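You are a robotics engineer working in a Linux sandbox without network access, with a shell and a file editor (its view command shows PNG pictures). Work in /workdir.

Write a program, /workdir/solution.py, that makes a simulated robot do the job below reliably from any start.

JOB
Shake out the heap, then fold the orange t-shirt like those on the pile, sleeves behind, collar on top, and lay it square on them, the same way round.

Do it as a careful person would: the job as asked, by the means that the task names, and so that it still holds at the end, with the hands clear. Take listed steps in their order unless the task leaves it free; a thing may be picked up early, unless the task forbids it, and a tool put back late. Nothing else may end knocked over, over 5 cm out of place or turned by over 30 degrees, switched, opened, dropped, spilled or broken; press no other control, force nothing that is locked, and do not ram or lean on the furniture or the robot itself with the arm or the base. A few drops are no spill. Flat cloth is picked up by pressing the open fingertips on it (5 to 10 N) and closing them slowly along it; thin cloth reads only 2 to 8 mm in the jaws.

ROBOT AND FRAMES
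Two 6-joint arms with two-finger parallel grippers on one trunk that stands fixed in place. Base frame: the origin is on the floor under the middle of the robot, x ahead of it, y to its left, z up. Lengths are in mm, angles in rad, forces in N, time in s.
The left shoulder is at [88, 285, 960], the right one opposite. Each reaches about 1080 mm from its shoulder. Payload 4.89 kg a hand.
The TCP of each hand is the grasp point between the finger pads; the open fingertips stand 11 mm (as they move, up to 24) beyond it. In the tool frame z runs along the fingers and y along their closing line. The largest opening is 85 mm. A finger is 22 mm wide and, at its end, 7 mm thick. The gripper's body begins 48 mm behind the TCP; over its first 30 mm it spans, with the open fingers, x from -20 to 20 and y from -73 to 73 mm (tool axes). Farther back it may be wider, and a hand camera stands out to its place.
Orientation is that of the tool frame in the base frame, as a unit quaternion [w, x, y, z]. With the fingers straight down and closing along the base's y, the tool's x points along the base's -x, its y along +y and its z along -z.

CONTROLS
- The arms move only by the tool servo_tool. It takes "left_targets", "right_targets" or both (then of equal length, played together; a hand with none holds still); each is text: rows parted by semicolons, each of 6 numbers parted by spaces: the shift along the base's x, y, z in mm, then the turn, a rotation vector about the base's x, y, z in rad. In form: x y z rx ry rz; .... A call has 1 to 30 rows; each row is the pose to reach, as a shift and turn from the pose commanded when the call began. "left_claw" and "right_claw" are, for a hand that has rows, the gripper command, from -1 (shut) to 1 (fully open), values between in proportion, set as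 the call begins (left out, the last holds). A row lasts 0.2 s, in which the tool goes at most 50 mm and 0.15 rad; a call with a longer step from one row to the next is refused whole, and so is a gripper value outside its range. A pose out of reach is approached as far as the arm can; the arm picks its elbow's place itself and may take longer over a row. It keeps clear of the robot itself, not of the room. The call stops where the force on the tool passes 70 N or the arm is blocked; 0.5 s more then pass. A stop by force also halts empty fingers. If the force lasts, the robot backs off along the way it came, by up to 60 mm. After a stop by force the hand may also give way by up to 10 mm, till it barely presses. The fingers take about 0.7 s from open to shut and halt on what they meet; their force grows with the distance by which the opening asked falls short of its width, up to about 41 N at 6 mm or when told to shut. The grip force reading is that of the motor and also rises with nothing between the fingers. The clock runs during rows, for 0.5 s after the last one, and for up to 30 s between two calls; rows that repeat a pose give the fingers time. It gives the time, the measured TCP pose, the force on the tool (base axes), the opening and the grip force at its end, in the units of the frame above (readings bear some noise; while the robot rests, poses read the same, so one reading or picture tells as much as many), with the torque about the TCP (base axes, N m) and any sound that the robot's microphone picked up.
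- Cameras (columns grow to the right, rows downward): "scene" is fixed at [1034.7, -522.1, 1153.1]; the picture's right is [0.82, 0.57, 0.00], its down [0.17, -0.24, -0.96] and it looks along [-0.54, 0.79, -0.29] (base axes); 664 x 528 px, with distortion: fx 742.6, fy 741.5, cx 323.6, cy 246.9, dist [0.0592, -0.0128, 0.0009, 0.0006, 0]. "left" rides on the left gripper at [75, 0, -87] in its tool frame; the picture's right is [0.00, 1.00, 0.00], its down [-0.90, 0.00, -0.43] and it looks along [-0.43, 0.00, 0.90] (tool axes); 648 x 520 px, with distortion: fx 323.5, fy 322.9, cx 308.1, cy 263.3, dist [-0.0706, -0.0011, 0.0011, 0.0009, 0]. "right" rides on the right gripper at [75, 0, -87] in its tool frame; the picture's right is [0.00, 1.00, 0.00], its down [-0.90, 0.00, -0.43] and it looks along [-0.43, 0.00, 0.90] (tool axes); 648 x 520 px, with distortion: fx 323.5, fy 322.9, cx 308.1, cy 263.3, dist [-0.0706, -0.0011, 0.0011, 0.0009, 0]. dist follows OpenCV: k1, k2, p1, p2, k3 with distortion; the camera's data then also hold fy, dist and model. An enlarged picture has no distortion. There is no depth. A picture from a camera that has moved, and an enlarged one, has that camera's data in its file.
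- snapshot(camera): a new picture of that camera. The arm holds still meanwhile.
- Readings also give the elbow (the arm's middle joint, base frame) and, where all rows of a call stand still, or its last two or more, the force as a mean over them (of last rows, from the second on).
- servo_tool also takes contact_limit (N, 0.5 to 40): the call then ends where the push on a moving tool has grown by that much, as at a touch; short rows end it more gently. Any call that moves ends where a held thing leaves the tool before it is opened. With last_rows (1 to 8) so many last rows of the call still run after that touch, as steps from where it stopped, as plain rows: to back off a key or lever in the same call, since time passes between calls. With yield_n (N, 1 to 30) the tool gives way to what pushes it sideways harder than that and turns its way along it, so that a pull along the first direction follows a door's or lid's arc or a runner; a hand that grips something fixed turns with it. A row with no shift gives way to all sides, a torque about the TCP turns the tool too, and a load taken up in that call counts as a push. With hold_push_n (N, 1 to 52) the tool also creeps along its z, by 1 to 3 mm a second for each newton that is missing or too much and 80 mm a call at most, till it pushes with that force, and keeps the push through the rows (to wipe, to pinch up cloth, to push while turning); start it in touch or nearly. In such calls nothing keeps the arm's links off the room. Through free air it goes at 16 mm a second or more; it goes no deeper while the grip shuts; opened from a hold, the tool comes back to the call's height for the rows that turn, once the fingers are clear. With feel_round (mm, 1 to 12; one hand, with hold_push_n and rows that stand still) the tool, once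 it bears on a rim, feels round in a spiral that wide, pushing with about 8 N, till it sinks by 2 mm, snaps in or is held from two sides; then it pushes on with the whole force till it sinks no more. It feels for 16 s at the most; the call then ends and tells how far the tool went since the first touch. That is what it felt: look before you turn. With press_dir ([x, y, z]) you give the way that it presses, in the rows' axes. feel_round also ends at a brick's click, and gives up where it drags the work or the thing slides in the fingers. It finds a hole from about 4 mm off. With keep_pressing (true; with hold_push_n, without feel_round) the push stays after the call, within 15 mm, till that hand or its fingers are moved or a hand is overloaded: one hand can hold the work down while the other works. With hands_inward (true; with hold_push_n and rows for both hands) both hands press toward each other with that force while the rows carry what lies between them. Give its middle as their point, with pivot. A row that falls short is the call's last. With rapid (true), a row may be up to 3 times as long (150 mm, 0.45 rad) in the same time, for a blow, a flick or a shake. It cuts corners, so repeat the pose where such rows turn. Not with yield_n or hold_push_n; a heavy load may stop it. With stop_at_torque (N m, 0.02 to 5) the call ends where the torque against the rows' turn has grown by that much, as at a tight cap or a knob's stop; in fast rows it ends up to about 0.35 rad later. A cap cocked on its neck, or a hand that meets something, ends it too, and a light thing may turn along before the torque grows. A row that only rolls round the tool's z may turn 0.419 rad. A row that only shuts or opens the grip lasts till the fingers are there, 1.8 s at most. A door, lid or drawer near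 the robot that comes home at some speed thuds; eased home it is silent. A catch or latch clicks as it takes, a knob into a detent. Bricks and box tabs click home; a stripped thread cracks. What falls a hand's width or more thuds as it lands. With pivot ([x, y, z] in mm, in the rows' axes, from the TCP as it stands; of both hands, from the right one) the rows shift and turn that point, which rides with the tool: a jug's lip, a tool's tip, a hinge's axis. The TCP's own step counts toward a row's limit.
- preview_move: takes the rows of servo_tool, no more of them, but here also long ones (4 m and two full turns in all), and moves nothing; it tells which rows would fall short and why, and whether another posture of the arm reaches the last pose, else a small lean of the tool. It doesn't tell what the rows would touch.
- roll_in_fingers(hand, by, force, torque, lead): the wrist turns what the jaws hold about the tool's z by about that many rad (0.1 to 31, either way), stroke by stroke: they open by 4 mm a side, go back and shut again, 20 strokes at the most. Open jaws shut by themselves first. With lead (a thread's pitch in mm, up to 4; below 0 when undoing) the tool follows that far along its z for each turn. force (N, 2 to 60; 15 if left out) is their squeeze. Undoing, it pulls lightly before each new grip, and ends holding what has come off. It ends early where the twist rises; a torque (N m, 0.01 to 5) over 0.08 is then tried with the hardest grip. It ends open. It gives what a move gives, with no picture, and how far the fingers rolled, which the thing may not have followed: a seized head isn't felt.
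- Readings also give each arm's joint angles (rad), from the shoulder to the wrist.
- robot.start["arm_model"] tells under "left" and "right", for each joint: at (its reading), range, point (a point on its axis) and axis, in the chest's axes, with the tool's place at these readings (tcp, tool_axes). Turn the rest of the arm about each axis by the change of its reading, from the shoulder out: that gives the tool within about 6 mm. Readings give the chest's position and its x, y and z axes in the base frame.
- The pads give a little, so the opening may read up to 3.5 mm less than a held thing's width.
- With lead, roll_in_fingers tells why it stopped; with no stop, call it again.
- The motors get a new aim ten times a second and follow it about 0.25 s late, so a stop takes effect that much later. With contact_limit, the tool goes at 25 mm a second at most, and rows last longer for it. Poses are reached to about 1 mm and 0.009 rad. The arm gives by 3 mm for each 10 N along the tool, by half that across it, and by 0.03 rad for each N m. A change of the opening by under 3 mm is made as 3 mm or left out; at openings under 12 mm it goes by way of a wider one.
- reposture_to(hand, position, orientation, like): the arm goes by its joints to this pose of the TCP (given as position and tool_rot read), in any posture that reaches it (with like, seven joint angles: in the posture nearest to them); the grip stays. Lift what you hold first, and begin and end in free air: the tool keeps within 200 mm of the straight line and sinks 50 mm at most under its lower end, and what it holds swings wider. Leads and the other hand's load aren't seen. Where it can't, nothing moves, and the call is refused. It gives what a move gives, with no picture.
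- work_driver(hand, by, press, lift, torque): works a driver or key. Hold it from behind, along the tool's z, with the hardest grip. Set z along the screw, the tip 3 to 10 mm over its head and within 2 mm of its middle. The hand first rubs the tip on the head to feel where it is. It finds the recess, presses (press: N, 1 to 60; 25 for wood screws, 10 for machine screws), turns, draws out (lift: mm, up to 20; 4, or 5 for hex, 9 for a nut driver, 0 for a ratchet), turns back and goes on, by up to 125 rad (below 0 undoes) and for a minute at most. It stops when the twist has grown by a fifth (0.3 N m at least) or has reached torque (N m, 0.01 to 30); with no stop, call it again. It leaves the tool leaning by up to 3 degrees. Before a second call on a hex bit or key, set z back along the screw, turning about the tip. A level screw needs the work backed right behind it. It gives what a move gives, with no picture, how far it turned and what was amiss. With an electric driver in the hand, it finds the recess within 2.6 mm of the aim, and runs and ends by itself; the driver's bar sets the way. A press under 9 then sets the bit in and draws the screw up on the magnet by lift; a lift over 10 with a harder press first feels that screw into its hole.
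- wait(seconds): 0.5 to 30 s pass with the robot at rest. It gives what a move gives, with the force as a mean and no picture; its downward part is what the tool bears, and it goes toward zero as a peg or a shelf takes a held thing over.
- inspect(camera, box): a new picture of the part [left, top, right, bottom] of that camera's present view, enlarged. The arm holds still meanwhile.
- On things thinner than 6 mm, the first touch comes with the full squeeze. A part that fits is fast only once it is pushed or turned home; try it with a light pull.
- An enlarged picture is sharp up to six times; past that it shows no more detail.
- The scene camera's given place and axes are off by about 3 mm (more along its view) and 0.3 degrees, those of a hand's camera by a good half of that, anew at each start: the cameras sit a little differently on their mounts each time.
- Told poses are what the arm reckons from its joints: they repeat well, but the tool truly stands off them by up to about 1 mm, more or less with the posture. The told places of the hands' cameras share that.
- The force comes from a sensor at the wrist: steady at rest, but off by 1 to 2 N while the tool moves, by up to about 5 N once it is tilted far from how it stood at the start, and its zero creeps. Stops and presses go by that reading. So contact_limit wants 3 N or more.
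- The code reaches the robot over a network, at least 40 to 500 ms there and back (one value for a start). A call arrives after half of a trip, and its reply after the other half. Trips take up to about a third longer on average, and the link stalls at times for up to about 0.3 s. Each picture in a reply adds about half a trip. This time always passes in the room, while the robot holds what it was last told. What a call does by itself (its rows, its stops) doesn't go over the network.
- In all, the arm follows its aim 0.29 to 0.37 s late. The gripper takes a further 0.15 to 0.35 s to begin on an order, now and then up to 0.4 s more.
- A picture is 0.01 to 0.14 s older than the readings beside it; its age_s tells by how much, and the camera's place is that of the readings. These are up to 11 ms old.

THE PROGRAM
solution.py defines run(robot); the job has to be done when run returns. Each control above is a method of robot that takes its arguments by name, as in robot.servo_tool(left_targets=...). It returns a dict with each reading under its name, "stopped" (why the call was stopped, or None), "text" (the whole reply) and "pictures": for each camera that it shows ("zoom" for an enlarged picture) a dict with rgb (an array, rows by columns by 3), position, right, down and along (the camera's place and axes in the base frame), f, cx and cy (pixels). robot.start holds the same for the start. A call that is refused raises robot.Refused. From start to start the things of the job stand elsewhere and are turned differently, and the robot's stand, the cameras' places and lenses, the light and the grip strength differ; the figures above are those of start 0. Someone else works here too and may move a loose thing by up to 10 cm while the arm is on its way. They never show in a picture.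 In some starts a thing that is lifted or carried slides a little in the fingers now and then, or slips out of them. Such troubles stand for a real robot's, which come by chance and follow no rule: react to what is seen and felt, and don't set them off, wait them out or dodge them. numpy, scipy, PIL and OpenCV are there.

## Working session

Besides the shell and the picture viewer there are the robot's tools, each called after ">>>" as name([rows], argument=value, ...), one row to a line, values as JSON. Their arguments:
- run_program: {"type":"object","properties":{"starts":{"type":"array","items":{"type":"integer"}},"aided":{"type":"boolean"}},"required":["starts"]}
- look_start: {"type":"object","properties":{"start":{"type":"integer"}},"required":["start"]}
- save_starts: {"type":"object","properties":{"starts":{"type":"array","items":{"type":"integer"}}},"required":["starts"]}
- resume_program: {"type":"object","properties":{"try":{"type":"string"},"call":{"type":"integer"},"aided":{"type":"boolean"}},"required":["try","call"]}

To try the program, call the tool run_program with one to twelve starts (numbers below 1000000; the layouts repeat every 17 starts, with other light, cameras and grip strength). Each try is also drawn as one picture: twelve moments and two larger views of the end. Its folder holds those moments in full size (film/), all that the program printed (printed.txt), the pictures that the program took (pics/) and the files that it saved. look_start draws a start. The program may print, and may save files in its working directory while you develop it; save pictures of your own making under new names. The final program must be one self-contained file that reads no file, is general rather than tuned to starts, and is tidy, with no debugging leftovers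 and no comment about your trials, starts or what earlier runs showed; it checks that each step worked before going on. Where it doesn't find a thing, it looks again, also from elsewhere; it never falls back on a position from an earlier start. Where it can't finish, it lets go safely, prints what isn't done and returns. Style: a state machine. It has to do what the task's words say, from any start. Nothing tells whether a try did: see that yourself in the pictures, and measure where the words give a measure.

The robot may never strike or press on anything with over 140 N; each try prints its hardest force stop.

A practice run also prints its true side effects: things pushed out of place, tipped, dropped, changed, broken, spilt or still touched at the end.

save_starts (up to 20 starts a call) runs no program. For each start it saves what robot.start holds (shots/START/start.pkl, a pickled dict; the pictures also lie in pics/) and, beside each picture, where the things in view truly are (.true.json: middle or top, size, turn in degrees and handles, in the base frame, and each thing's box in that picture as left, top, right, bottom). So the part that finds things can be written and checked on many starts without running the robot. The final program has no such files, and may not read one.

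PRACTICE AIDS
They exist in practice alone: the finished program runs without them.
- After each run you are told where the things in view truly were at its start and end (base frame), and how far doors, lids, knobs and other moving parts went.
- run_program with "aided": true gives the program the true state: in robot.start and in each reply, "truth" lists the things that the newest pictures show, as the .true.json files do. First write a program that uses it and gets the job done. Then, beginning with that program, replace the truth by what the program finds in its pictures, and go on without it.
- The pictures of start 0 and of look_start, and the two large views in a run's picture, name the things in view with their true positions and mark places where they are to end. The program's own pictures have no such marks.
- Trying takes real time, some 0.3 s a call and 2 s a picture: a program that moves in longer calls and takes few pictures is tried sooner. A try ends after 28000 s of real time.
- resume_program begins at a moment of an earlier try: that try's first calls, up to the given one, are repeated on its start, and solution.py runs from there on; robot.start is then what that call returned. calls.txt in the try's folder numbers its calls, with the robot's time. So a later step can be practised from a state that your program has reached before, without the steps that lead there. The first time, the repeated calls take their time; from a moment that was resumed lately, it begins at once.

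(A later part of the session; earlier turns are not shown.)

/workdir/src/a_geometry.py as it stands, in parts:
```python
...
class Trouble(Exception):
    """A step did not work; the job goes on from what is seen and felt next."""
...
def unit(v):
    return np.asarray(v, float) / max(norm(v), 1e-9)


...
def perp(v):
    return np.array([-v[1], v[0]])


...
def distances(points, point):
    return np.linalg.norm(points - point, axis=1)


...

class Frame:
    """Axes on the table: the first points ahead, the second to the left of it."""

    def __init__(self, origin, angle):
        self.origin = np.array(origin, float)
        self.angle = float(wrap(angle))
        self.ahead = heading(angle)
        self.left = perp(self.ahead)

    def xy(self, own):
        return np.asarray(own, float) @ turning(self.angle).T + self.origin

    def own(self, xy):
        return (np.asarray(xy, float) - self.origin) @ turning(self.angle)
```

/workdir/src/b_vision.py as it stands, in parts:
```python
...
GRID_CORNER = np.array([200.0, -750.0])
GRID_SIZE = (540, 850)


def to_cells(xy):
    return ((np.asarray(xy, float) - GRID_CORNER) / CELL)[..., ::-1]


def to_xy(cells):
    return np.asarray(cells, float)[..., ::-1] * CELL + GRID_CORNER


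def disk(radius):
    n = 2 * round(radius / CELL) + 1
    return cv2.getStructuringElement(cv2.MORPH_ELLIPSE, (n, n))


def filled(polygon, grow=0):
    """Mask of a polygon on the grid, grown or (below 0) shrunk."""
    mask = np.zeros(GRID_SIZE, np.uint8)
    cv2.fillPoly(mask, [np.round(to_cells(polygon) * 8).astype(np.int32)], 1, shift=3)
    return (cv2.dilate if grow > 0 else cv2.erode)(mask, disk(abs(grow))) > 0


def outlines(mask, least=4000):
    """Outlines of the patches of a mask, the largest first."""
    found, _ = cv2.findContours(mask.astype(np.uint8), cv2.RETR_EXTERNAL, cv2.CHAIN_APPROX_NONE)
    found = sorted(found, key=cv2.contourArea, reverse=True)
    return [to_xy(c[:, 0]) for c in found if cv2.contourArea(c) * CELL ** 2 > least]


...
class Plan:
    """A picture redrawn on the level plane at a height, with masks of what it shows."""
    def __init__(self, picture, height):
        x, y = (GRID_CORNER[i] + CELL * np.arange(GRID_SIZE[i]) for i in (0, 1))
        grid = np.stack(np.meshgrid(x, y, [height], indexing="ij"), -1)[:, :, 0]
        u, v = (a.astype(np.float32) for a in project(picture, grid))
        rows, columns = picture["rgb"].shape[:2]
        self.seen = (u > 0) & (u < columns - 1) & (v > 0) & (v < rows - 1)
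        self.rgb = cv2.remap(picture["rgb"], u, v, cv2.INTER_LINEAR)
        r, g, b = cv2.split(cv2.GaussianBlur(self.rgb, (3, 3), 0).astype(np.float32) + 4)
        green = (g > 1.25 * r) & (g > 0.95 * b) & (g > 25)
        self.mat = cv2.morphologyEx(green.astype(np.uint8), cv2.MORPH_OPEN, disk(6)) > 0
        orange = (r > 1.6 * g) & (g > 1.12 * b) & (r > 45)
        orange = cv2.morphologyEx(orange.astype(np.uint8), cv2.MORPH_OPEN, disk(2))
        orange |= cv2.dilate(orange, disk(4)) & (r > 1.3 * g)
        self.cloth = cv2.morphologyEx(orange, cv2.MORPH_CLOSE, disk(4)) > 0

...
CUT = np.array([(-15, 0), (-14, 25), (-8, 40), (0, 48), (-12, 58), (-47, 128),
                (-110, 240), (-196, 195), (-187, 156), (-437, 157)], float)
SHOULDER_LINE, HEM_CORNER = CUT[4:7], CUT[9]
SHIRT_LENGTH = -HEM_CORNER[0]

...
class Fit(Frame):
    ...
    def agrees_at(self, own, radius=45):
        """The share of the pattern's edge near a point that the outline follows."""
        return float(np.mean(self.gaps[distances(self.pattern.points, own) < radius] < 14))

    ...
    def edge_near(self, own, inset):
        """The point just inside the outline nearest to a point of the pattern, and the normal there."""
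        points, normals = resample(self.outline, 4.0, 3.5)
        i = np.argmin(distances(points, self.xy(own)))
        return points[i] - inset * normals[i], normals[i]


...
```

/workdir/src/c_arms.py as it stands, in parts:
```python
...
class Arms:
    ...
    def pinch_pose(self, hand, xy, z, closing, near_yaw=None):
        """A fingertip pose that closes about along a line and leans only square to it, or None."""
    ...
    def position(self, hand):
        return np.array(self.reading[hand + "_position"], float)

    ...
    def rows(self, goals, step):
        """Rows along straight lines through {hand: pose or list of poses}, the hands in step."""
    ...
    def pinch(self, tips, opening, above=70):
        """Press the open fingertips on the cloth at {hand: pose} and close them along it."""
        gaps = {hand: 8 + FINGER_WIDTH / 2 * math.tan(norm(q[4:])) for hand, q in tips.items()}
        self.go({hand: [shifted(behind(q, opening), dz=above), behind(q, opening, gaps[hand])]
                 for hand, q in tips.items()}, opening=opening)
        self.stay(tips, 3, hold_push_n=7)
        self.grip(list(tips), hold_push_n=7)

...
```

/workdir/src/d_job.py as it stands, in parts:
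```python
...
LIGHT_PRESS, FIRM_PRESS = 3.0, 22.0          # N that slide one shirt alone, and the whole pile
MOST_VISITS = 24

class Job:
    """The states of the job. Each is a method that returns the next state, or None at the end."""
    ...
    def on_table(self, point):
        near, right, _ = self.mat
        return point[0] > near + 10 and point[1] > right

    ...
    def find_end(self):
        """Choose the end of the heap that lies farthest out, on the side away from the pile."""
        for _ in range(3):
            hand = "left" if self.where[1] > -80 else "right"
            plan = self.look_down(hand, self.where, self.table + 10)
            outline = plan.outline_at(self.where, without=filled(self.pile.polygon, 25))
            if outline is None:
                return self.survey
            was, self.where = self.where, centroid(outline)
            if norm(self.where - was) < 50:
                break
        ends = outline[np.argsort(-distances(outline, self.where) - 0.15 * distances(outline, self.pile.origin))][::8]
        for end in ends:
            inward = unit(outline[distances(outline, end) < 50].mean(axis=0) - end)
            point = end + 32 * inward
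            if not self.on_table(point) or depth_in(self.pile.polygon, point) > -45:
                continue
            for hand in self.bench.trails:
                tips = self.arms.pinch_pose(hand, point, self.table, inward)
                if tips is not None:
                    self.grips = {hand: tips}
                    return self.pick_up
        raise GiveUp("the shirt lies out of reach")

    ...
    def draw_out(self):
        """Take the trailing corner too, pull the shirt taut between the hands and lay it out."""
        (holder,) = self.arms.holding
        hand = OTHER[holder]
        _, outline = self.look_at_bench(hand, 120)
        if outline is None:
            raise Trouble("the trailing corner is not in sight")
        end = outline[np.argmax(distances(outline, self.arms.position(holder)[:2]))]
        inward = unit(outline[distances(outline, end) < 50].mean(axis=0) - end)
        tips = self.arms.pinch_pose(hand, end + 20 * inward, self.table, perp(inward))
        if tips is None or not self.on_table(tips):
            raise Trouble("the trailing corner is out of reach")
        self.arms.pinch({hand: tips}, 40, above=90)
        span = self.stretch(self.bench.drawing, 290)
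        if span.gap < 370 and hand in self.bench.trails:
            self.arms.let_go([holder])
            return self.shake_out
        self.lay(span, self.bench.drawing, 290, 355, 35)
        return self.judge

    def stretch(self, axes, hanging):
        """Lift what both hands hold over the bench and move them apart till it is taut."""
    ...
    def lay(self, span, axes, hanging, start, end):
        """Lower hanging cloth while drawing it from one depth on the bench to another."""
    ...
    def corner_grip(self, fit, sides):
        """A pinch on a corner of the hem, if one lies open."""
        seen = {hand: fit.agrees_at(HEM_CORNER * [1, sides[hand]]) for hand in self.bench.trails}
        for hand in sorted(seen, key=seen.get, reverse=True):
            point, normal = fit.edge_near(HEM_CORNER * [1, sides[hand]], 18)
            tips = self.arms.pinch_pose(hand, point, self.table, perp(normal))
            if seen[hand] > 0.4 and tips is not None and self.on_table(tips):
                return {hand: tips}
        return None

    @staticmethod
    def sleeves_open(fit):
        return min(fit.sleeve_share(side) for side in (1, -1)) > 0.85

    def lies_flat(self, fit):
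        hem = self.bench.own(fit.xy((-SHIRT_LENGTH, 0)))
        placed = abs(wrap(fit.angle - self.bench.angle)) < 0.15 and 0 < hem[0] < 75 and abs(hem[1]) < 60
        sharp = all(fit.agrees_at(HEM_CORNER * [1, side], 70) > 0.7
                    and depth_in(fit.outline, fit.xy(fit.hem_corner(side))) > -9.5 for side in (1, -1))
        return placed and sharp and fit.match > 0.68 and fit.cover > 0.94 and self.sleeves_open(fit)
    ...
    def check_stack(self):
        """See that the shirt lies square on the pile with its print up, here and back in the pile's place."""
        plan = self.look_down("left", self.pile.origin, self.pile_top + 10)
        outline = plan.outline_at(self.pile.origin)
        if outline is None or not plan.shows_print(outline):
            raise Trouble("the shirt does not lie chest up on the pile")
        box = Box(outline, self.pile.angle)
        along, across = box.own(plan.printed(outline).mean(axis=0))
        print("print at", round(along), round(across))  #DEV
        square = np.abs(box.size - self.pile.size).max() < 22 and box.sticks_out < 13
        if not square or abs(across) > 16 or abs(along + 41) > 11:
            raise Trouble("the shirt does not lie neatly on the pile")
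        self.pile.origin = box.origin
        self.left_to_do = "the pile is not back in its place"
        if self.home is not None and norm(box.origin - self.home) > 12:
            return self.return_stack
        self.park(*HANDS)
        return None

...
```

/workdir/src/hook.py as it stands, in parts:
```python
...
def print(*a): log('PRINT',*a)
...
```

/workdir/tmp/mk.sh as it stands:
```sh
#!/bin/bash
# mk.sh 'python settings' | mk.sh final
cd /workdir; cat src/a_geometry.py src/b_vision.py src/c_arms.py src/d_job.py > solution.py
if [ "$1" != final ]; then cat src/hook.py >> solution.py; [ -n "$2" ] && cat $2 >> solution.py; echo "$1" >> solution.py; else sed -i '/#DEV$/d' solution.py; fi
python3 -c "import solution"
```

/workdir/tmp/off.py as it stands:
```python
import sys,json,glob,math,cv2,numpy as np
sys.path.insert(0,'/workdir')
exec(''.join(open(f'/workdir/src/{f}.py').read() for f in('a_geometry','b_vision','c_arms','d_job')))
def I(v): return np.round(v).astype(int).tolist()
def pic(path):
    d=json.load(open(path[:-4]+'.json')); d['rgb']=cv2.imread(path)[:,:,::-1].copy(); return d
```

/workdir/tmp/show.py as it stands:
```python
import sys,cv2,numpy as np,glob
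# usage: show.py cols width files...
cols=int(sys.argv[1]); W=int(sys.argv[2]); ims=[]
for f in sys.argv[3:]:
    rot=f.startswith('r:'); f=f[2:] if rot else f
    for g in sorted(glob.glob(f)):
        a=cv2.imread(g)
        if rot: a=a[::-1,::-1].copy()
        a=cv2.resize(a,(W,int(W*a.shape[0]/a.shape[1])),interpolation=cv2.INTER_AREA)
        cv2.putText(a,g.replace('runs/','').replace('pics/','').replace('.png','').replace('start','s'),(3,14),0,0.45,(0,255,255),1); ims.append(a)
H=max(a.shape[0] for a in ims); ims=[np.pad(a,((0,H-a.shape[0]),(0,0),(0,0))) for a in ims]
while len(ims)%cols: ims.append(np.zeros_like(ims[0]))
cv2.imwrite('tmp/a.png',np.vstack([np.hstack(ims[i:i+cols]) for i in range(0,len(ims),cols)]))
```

View /workdir/tmp/a.png

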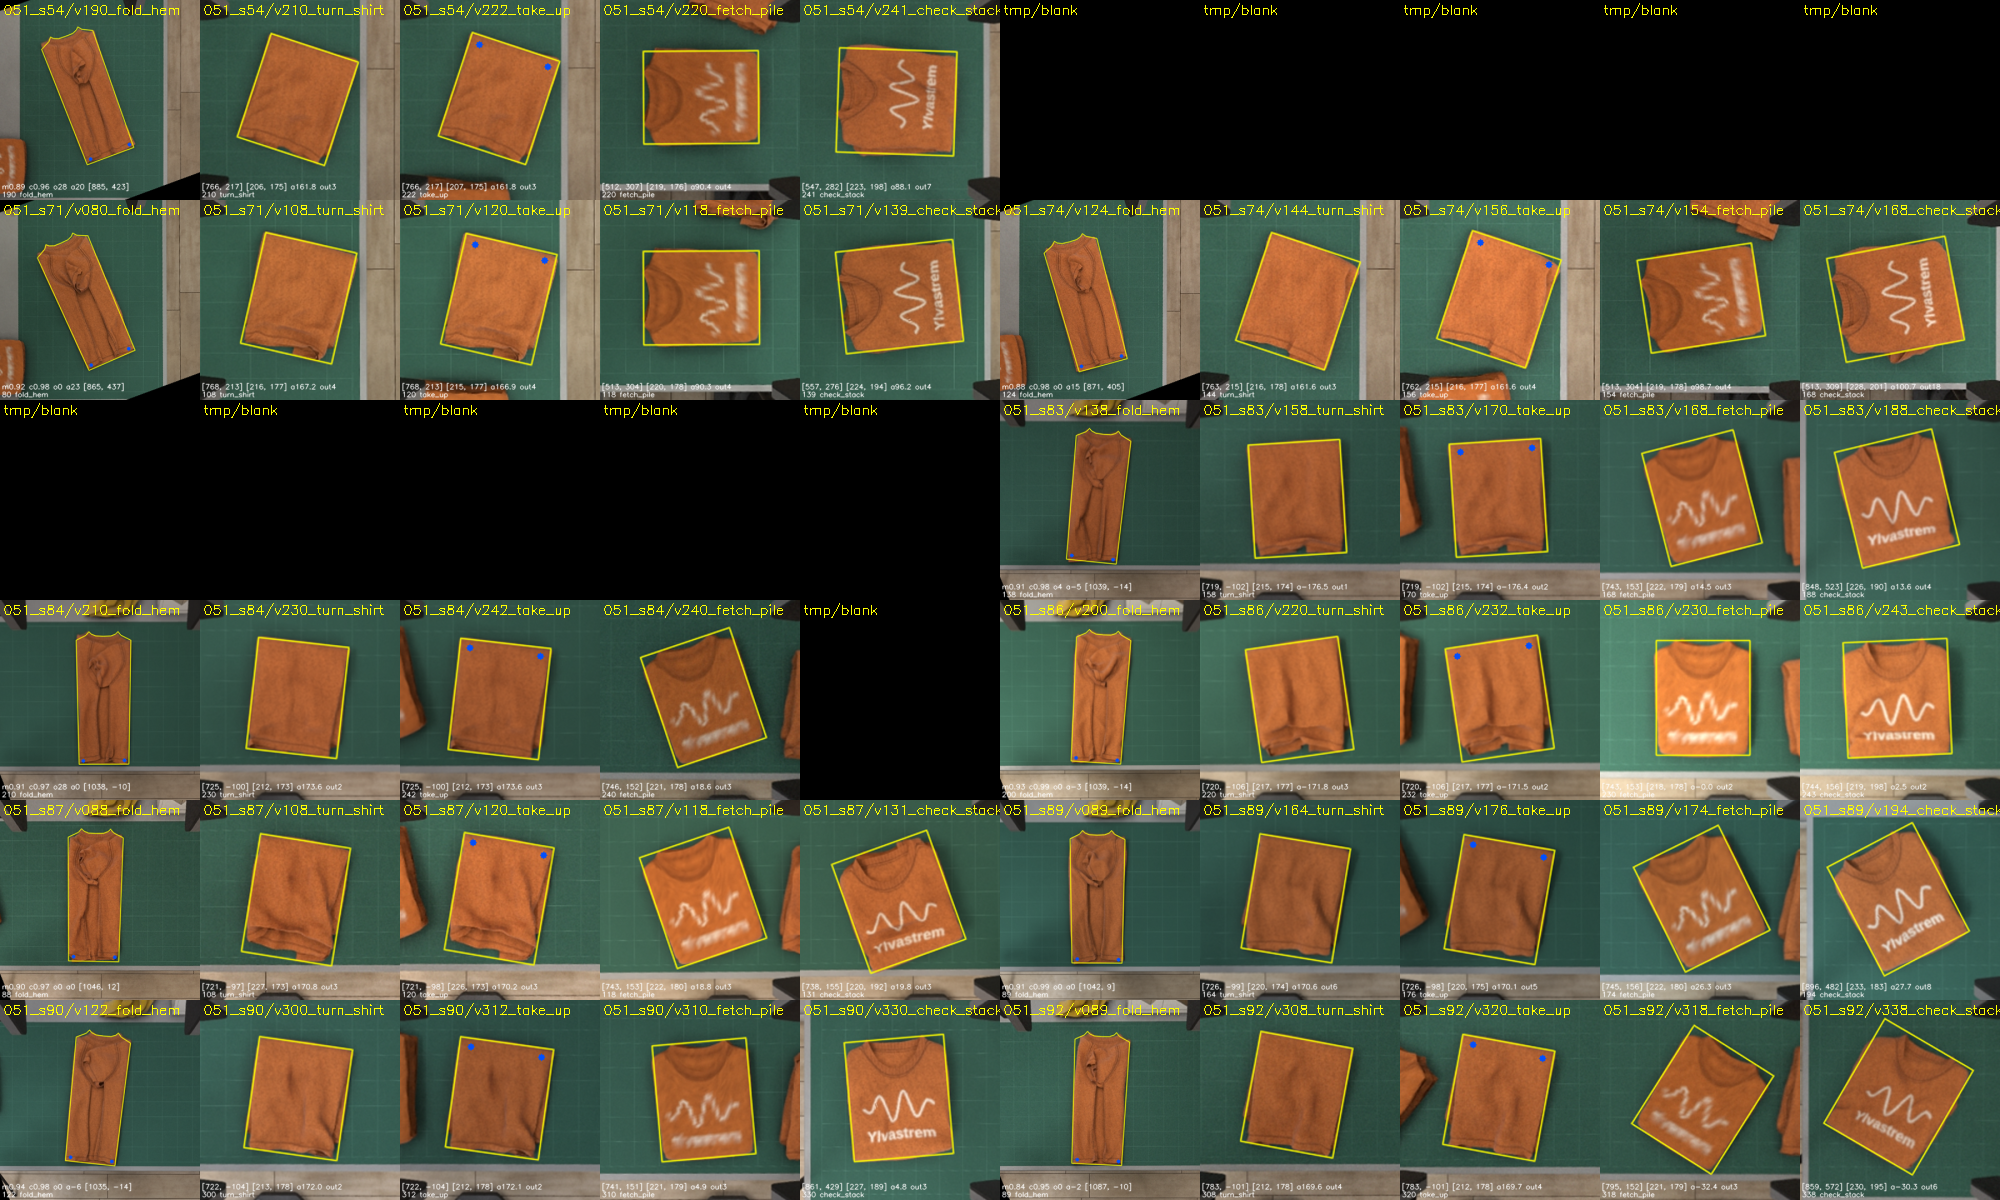

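```bash
cd /workdir && python3 tmp/show.py 11 180 $(for s in 81 84 86; do ls runs/051_start$s/v*.png | grep -e judge -e draw_out | head -22; done)
```

```text
(no output)
```

View /workdir/tmp/a.png

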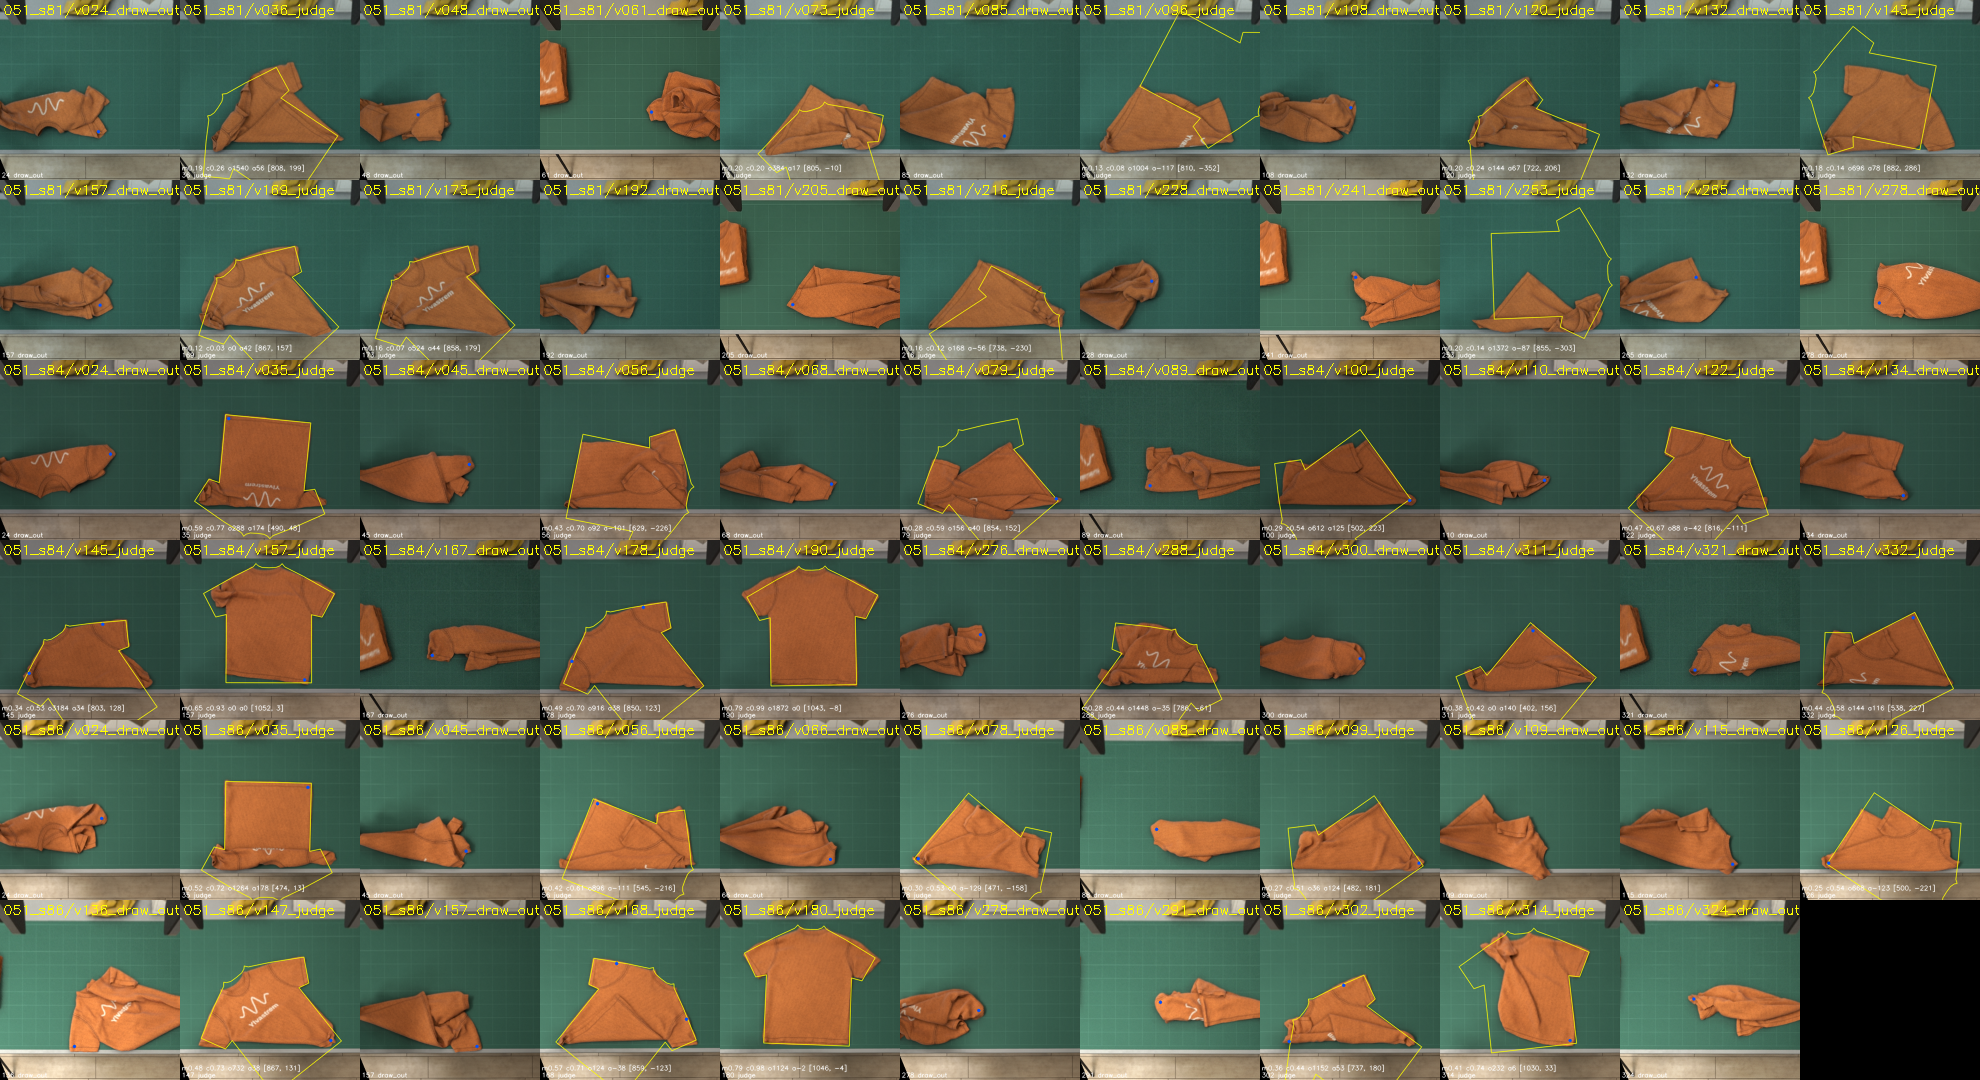

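```bash
cd /workdir && ls runs/051_start81/pics | head -30 | tr '\n' ' '; cat > tmp/col.py <<'E'
exec(open('/workdir/tmp/off.py').read())
import os
seen=set(); rows=[]
for d in sorted(glob.glob('runs/0[345][0-9]_*'),reverse=True):
    st=d.split('start')[1]
    if st in seen: continue
    fs=sorted(glob.glob(d+'/pics/*.png'))
    if len(fs)<5: continue
    seen.add(st)
    for cam in ('left','right'):
        f=[x for x in fs if x.endswith(cam+'.png')]
        if not f: continue
        f=f[1] if len(f)>1 else f[0]
        P=Plan(pic(f),730); r,g,b=cv2.split(cv2.GaussianBlur(P.rgb,(3,3),0).astype(np.float32)+4)
        if P.mat.sum()<500: continue
        hull=filled(to_xy(cv2.convexHull(np.argwhere(P.mat)[:,::-1].astype(np.int32))[:,0]),-6)
        c=hull&(r>1.3*g)&(g>1.1*b)&P.seen
        if c.sum()<300: continue
        fl=P.seen&(r>40)&(g>1.05*b)&(r>g); fl[190:]=False; fl&=~cv2.dilate(hull.astype(np.uint8),disk(60)).astype(bool)
        q=lambda a,m,p: np.percentile(a[m],p) if m.sum()>50 else 0
        rows.append((q(r/g,c,50),st,cam[0],q(r/g,c,10),q(g/b,c,50),q(r,c,50),q(r/g,fl,50),q(r/g,fl,95),q(g/b,fl,50),q(r/g,P.mat,50),q(g/b,P.mat,50),q(g,P.mat,50)))
rows.sort(); print(len(rows)); print('cloth r/g start cam | p10 g/b r | floor r/g p95 g/b | mat r/g g/b g')
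for x in rows[:14]+rows[14:-10:12]+rows[-10:]: print('%.2f %3s %s | %.2f %.2f %3d | %.2f %.2f %.2f | %.2f %.2f %d'%x)
E
python3 tmp/col.py
```

```text
000_left.json 000_left.png 000_right.json 000_right.png 000_scene.json 000_scene.png 002_left.json 002_left.png 003_right.json 003_right.png 006_left.json 006_left.png 011_left.json 011_left.png 017_left.json 017_left.png 031_zoom.json 031_zoom.png 048_zoom.json 048_zoom.png 050_left.json 050_left.png 065_zoom.json 065_zoom.png 082_zoom.json 082_zoom.png 097_zoom.json 097_zoom.png 100_right.json 100_right.png 94
cloth r/g start cam | p10 g/b r | floor r/g p95 g/b | mat r/g g/b g
1.54  81 r | 1.44 1.66 176 | 1.02 1.06 1.15 | 0.56 1.13 98
1.62  69 r | 1.50 1.67 158 | 1.07 1.10 1.16 | 0.58 1.14 82
1.63  67 r | 1.47 1.66 239 | 1.10 1.13 1.15 | 0.62 1.13 115
1.64  48 r | 1.52 1.59 131 | 1.07 1.10 1.10 | 0.57 1.09 66
1.64  89 l | 1.48 1.65 169 | 1.06 1.09 1.12 | 0.58 1.11 87
1.65  46 r | 1.49 1.70 166 | 1.07 1.09 1.12 | 0.58 1.11 88
1.65  86 r | 1.50 1.75 220 | 1.13 1.17 1.21 | 0.63 1.20 103
1.65  47 r | 1.50 1.75 172 | 1.09 1.13 1.20 | 0.60 1.18 88
1.66  94 r | 1.51 1.67 185 | 1.10 1.13 1.16 | 0.60 1.15 101
1.66  47 l | 1.49 1.74 178 | 1.08 1.11 1.18 | 0.59 1.17 95
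1.66  50 l | 1.50 1.74 148 | 1.06 1.09 1.14 | 0.57 1.14 80
1.66  89 r | 1.49 1.65 160 | 1.10 1.13 1.15 | 0.59 1.13 73
1.67  66 l | 1.49 1.67 175 | 1.07 1.11 1.14 | 0.59 1.13 95
1.67  80 l | 1.50 1.64 167 | 1.07 1.10 1.10 | 0.59 1.10 87
1.67  86 l | 1.51 1.82 230 | 1.11 1.16 1.20 | 0.62 1.20 119
1.70  39 r | 1.50 1.68 164 | 1.12 1.15 1.15 | 0.61 1.14 76
1.71  57 r | 1.52 1.70 179 | 1.11 1.13 1.16 | 0.61 1.16 93
1.73  83 r | 1.49 1.68 165 | 1.13 1.18 1.16 | 0.63 1.15 80
1.75  56 l | 1.52 1.81 167 | 1.12 1.16 1.19 | 0.62 1.20 87
1.76  45 r | 1.51 1.79 158 | 1.17 1.22 1.21 | 0.64 1.20 71
1.80  23 r | 1.54 1.78 165 | 1.16 1.19 1.21 | 0.64 1.20 86
1.80  20 l | 1.56 1.76 155 | 1.14 1.18 1.17 | 0.63 1.16 73
1.81  23 l | 1.55 1.80 163 | 1.14 1.18 1.18 | 0.64 1.19 83
1.81  87 l | 1.53 1.85 175 | 1.16 1.20 1.22 | 0.65 1.23 88
1.82   6 r | 1.53 1.73 164 | 1.17 1.19 1.19 | 0.64 1.19 79
1.82  52 l | 1.53 1.94 196 | 1.17 1.22 1.29 | 0.65 1.28 95
1.86  66 r | 1.55 1.72 184 | 1.22 1.26 1.20 | 0.68 1.19 80
1.86  60 l | 1.54 1.91 178 | 1.20 1.25 1.26 | 0.66 1.25 78
1.87  45 l | 1.54 1.84 187 | 1.21 1.27 1.22 | 0.67 1.23 83
1.92  56 r | 1.59 1.95 194 | 1.27 1.31 1.32 | 0.70 1.31 89
```

```bash
cd /workdir && cp src/b_vision.py tmp/b_old.py && python3 - <<'E'
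p='src/b_vision.py'; s=open(p).read()
a='''        orange = (r > 1.6 * g) & (g > 1.12 * b) & (r > 45)
'''
b='''        if np.sum(self.mat & self.seen) > 500:
            r, b = (c * share / np.median((c / g)[self.mat & self.seen]) for c, share in zip((r, b), MAT_TINT))
        orange = (r > 1.47 * g) & (g > 1.15 * b) & (r > 45)
'''
assert a in s; s=s.replace(a,b)
s=s.replace("GRID_SIZE = (540, 850)\n","GRID_SIZE = (540, 850)\nMAT_TINT = (0.63, 0.85)    # the mat's red and blue as shares of its green; it sets the white balance\n")
open(p,'w').write(s)
E
cat > tmp/col2.py <<'E'
exec(open('/workdir/tmp/off.py').read())
ns=dict(globals()); exec(open('tmp/b_old.py').read(),ns); Old=ns['Plan']
import random; random.seed(1)
fs=[f for f in glob.glob('runs/04[058]_*/pics/*.png')+glob.glob('runs/05[01]_*/pics/*.png') if 'scene' not in f and '/000_' not in f]
print(len(fs)); random.shuffle(fs); res=[]
for f in fs[:700]:
    p=pic(f); A,B=Old(p,735),Plan(p,735)
    def big(P):
        m=np.zeros(GRID_SIZE,bool)
        for o in outlines(P.cloth): m|=filled(o)
        return m
    a,b=big(A),big(B)
    new=b&~cv2.dilate(a.astype(np.uint8),disk(4)).astype(bool); lost=a&~cv2.dilate(b.astype(np.uint8),disk(4)).astype(bool)
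    im=B.rgb.copy()
    for o in outlines(A.cloth): cv2.polylines(im,[to_cells(o).astype(np.int32)],True,(0,0,255),1)
    for o in outlines(B.cloth): cv2.polylines(im,[to_cells(o).astype(np.int32)],True,(255,255,0),1)
    res.append((int(new.sum()),int(lost.sum()),f,im if new.sum()+lost.sum()>60 else None))
res.sort(key=lambda r:-(r[0]+r[1])); print([(r[0],r[1]) for r in res[:120:4]])
import os; os.system('rm -rf tmp/cc; mkdir tmp/cc')
k=0; cnt={}
for r in res:
    run=r[2].split('/')[1]; cnt[run]=cnt.get(run,0)+1
    if r[3] is None or cnt[run]>2 or k>=32: continue
    cv2.imwrite('tmp/cc/%02d_%s.png'%(k,run[4:]),r[3][:,150:750][::-1,::-1,::-1]); k+=1
E
python3 tmp/col2.py; python3 tmp/show.py 8 245 "tmp/cc/*.png"
```

```text
1308
[(23754, 0), (13548, 0), (8294, 0), (4926, 0), (2027, 0), (1665, 0), (1506, 0), (1160, 0), (1094, 0), (874, 0), (779, 0), (616, 0), (567, 0), (521, 0), (435, 0), (378, 0), (268, 0), (231, 0), (212, 0), (202, 0), (184, 0), (168, 0), (157, 0), (148, 0), (141, 0), (131, 0), (126, 0), (114, 0), (109, 0), (103, 0)]
```

View /workdir/tmp/a.png

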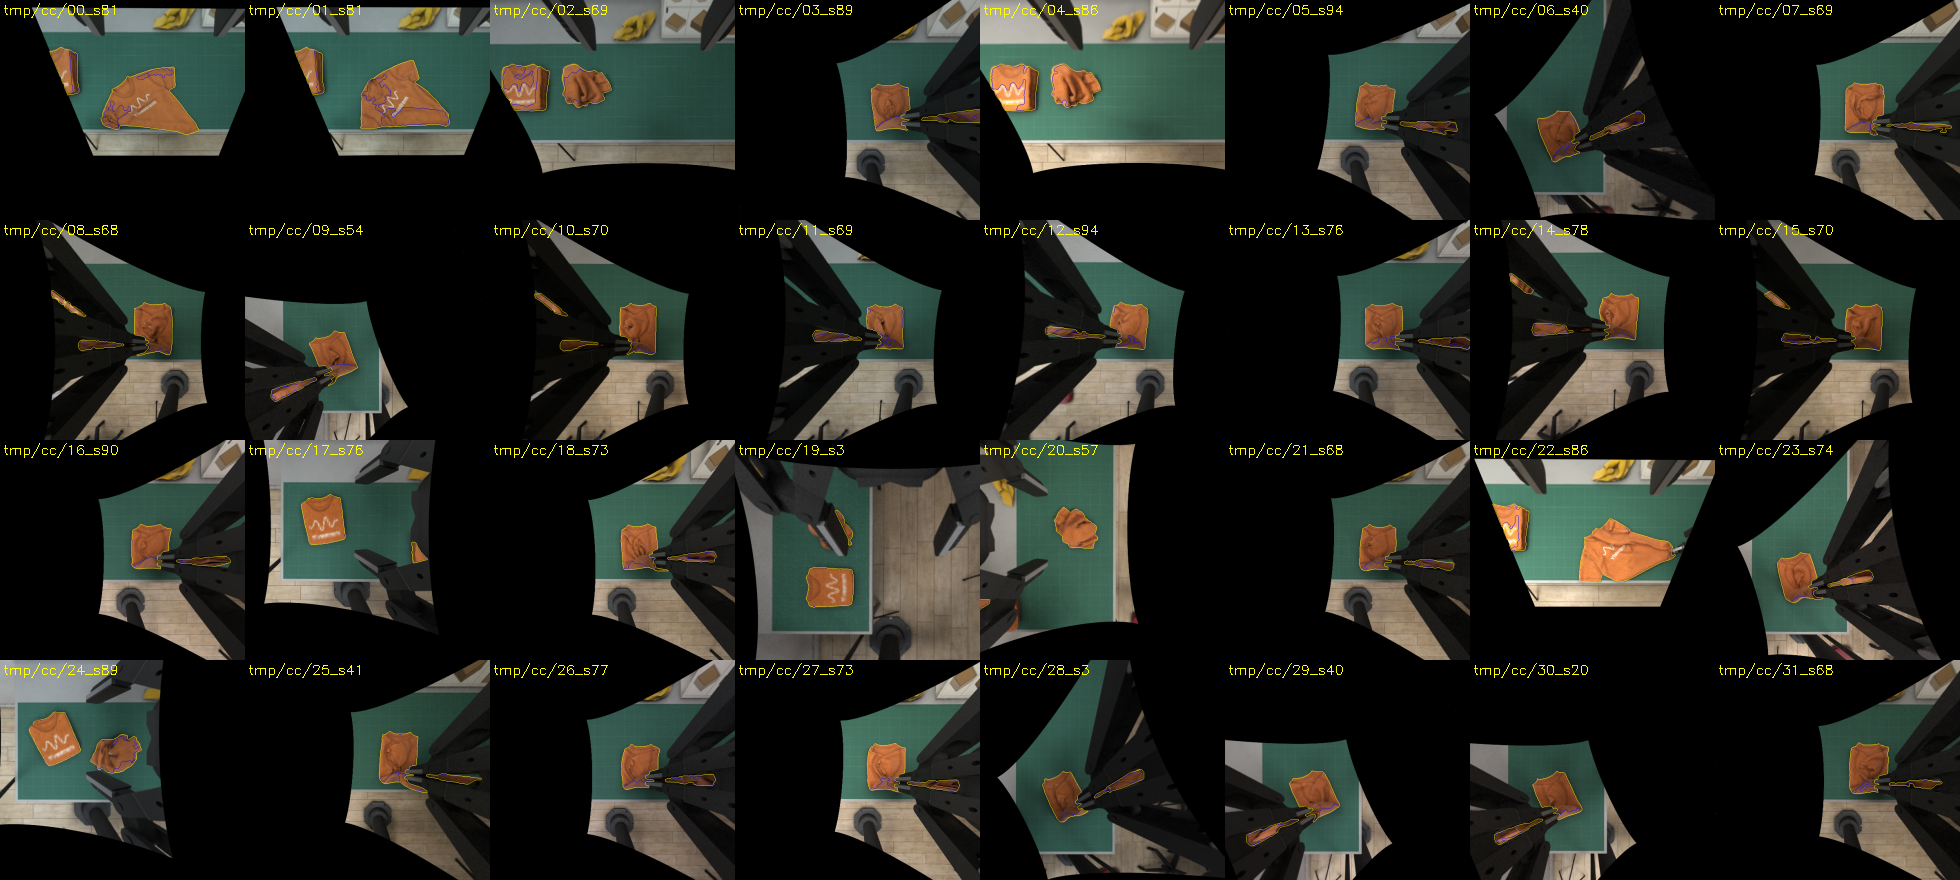

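```bash
cd /workdir && python3 tmp/show.py 11 180 $(for s in 71 74 54; do ls runs/051_start$s/v*.png | grep -e judge -e draw_out | tail -18 ; done)
```

```text
(no output)
```

View /workdir/tmp/a.png

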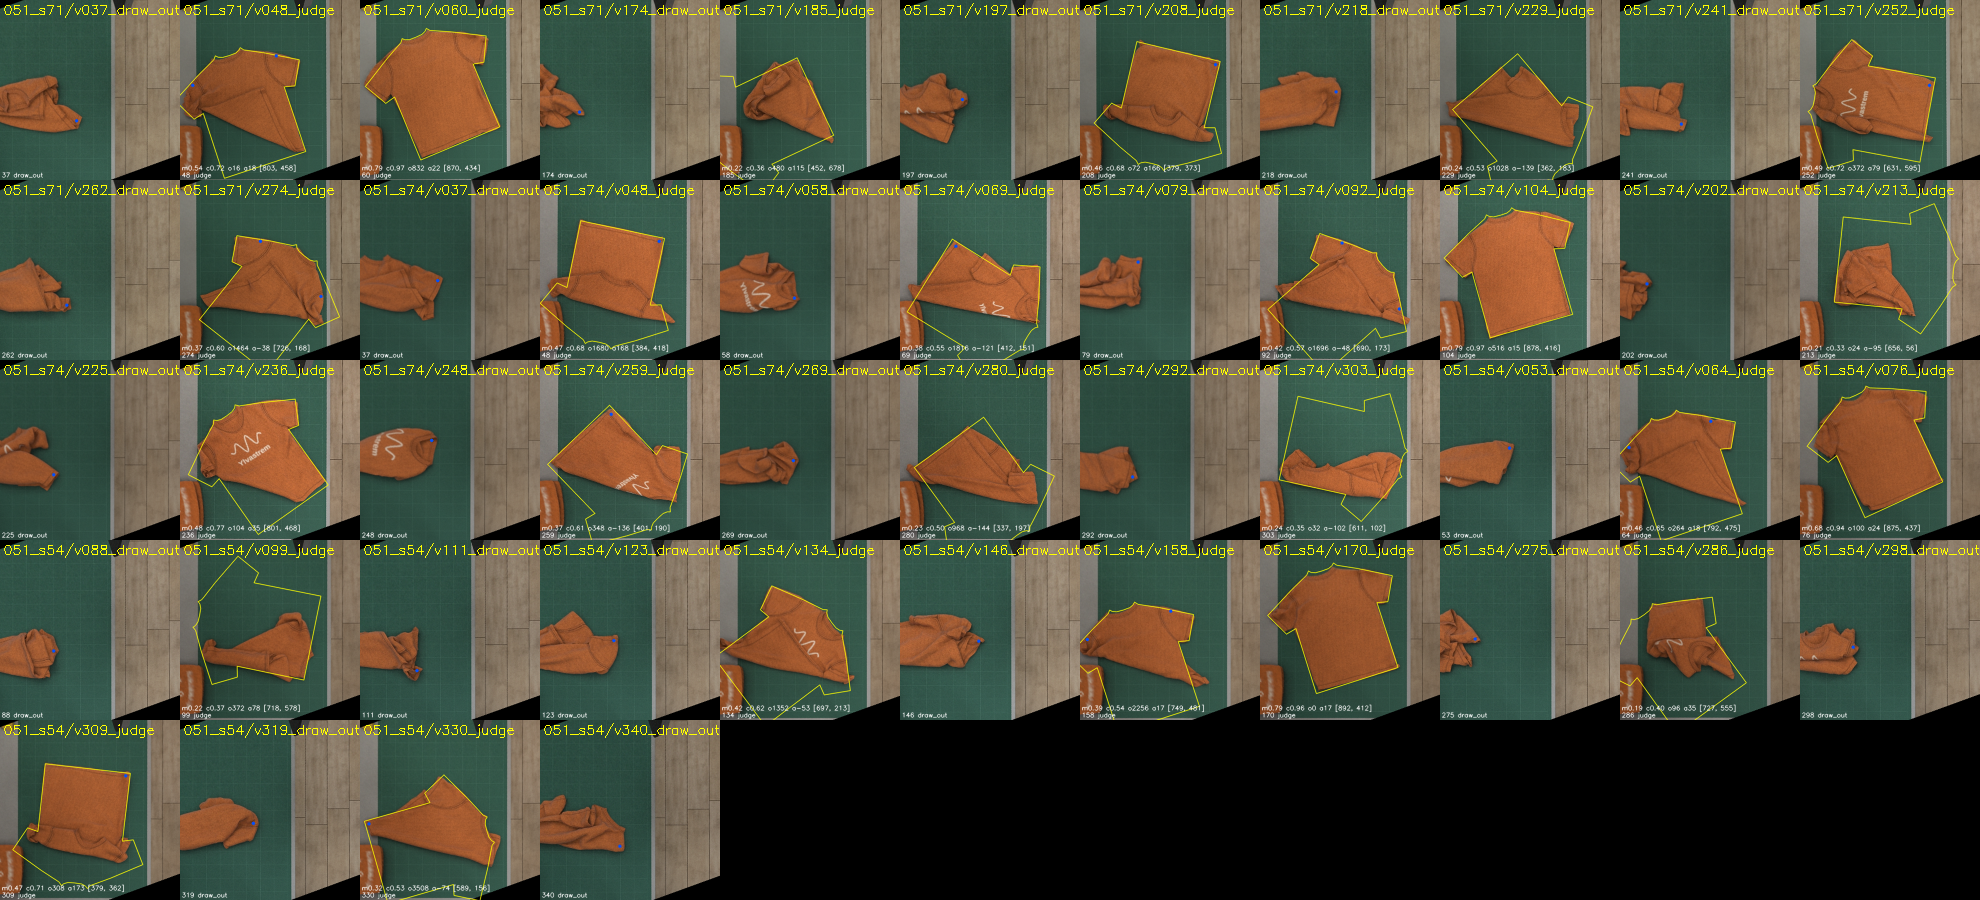

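```bash
cd /workdir && python3 - <<'E'
p='src/d_job.py'; s=open(p).read()
def rep(a,b):
    global s
    assert s.count(a)==1,(s.count(a),a); s=s.replace(a,b)
rep('''        end = outline[np.argmax(distances(outline, self.arms.position(holder)[:2]))]
        inward = unit(outline[distances(outline, end) < 50].mean(axis=0) - end)
        tips = self.arms.pinch_pose(hand, end + 20 * inward, self.table, perp(inward))
        if tips is None or not self.on_table(tips):
            raise Trouble("the trailing corner is out of reach")
        self.arms.pinch({hand: tips}, 40, above=90)
        span = self.stretch(self.bench.drawing, 290)
''','''        for end, inward in ends_of(outline, distances(outline, self.arms.position(holder)[:2])):
            tips = self.arms.pinch_pose(hand, end + 20 * inward, self.table, perp(inward))
            if tips is not None and self.on_table(tips):
                break
        else:
            raise Trouble("the trailing corner is out of reach")
        self.arms.pinch({hand: tips}, 40, above=90)
        shake = VARIANT()  #DEV
        span = self.stretch(self.bench.drawing, 390 if shake else 290)
''')
rep('''        self.lay(span, self.bench.drawing, 290, 355, 35)
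''','''        if shake:
            self.arms.shake(110)
        self.lay(span, self.bench.drawing, 290, 355, 35)
''')
rep('''        ends = outline[np.argsort(-distances(outline, self.where) - 0.15 * distances(outline, self.pile.origin))][::8]
        for end in ends:
            inward = unit(outline[distances(outline, end) < 50].mean(axis=0) - end)
''','''        for end, inward in ends_of(outline, distances(outline, self.where) + 0.15 * distances(outline, self.pile.origin)):
''')
old=s[s.index('        """A pinch on a corner of the hem, if one lies open."""'):s.index('    @staticmethod\n    def sleeves_open')]
rep(old,'''        """A pinch on a corner of the hem or the tip of a sleeve that lies open, by the hand of its side."""
        first = PREFER()  #DEV
        corners = [(fit.agrees_at(corner * [1, sides[hand]]), weight, hand, corner)
                   for hand in self.bench.trails for corner, weight in ((HEM_CORNER, 1 - first), (SLEEVE_TIP, first))]
        for seen, weight, hand, corner in sorted(corners, key=lambda c: -c[0] - 0.5 * c[1]):
            point, normal = fit.edge_near(corner * [1, sides[hand]], 18)
            tips = self.arms.pinch_pose(hand, point, self.table, perp(normal))
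            if seen > 0.4 and tips is not None and self.on_table(tips):
                print("corner", "hem" if corner is HEM_CORNER else "sleeve", round(seen, 2), round(fit.match, 2))  #DEV
                return {hand: tips}
        return None

''')
rep('''        square = np.abs(box.size - self.pile.size).max() < 22 and box.sticks_out < 13
        if not square or abs(across) > 16 or abs(along + 41) > 11:
''','''        square = np.abs(box.size - self.size).max() < 24 and box.sticks_out < 13
        to_collar, to_fold = box.length / 2 - along, box.length / 2 + along
        if not square or abs(across) > 16 or max(to_collar - PRINT_TO_COLLAR, to_fold + PRINT_TO_COLLAR - self.size[0]) > 18:
''')
rep("MOST_VISITS = 24","MOST_VISITS = 36")
open(p,'w').write(s)
p='src/b_vision.py'; s=open(p).read()
rep("SHOULDER_LINE, HEM_CORNER = CUT[4:7], CUT[9]\n","SHOULDER_LINE, SLEEVE_TIP, HEM_CORNER = CUT[4:7], CUT[6], CUT[9]\nPRINT_TO_COLLAR = 152.0\n")
open(p,'w').write(s)
p='src/a_geometry.py'; s=open(p).read()
rep('''class Frame:
''','''def ends_of(outline, score):
    """Points of an outline, from the highest score down, each with the way into the shape."""
    for end in outline[np.argsort(-score)][::8]:
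        yield end, unit(outline[distances(outline, end) < 50].mean(axis=0) - end)


class Frame:
''')
open(p,'w').write(s)
E
cat > tmp/ex11.py <<'E'
import random as _r
_R=_r.Random(_time.time_ns()+_os.getpid())
def VARIANT():
    v=_R.randrange(2); print('shake',v); return v
def PREFER(): return _R.randrange(2)
Job.lies_flat=lambda self,fit: False
_sp=Job.spread
def spread(self):
    r=_sp(self); self.spreads=5; return r
Job.spread=spread
E
tmp/mk.sh "STOP={'recover':4}; LIMIT=470" tmp/ex11.py
```

```text
(no output)
```

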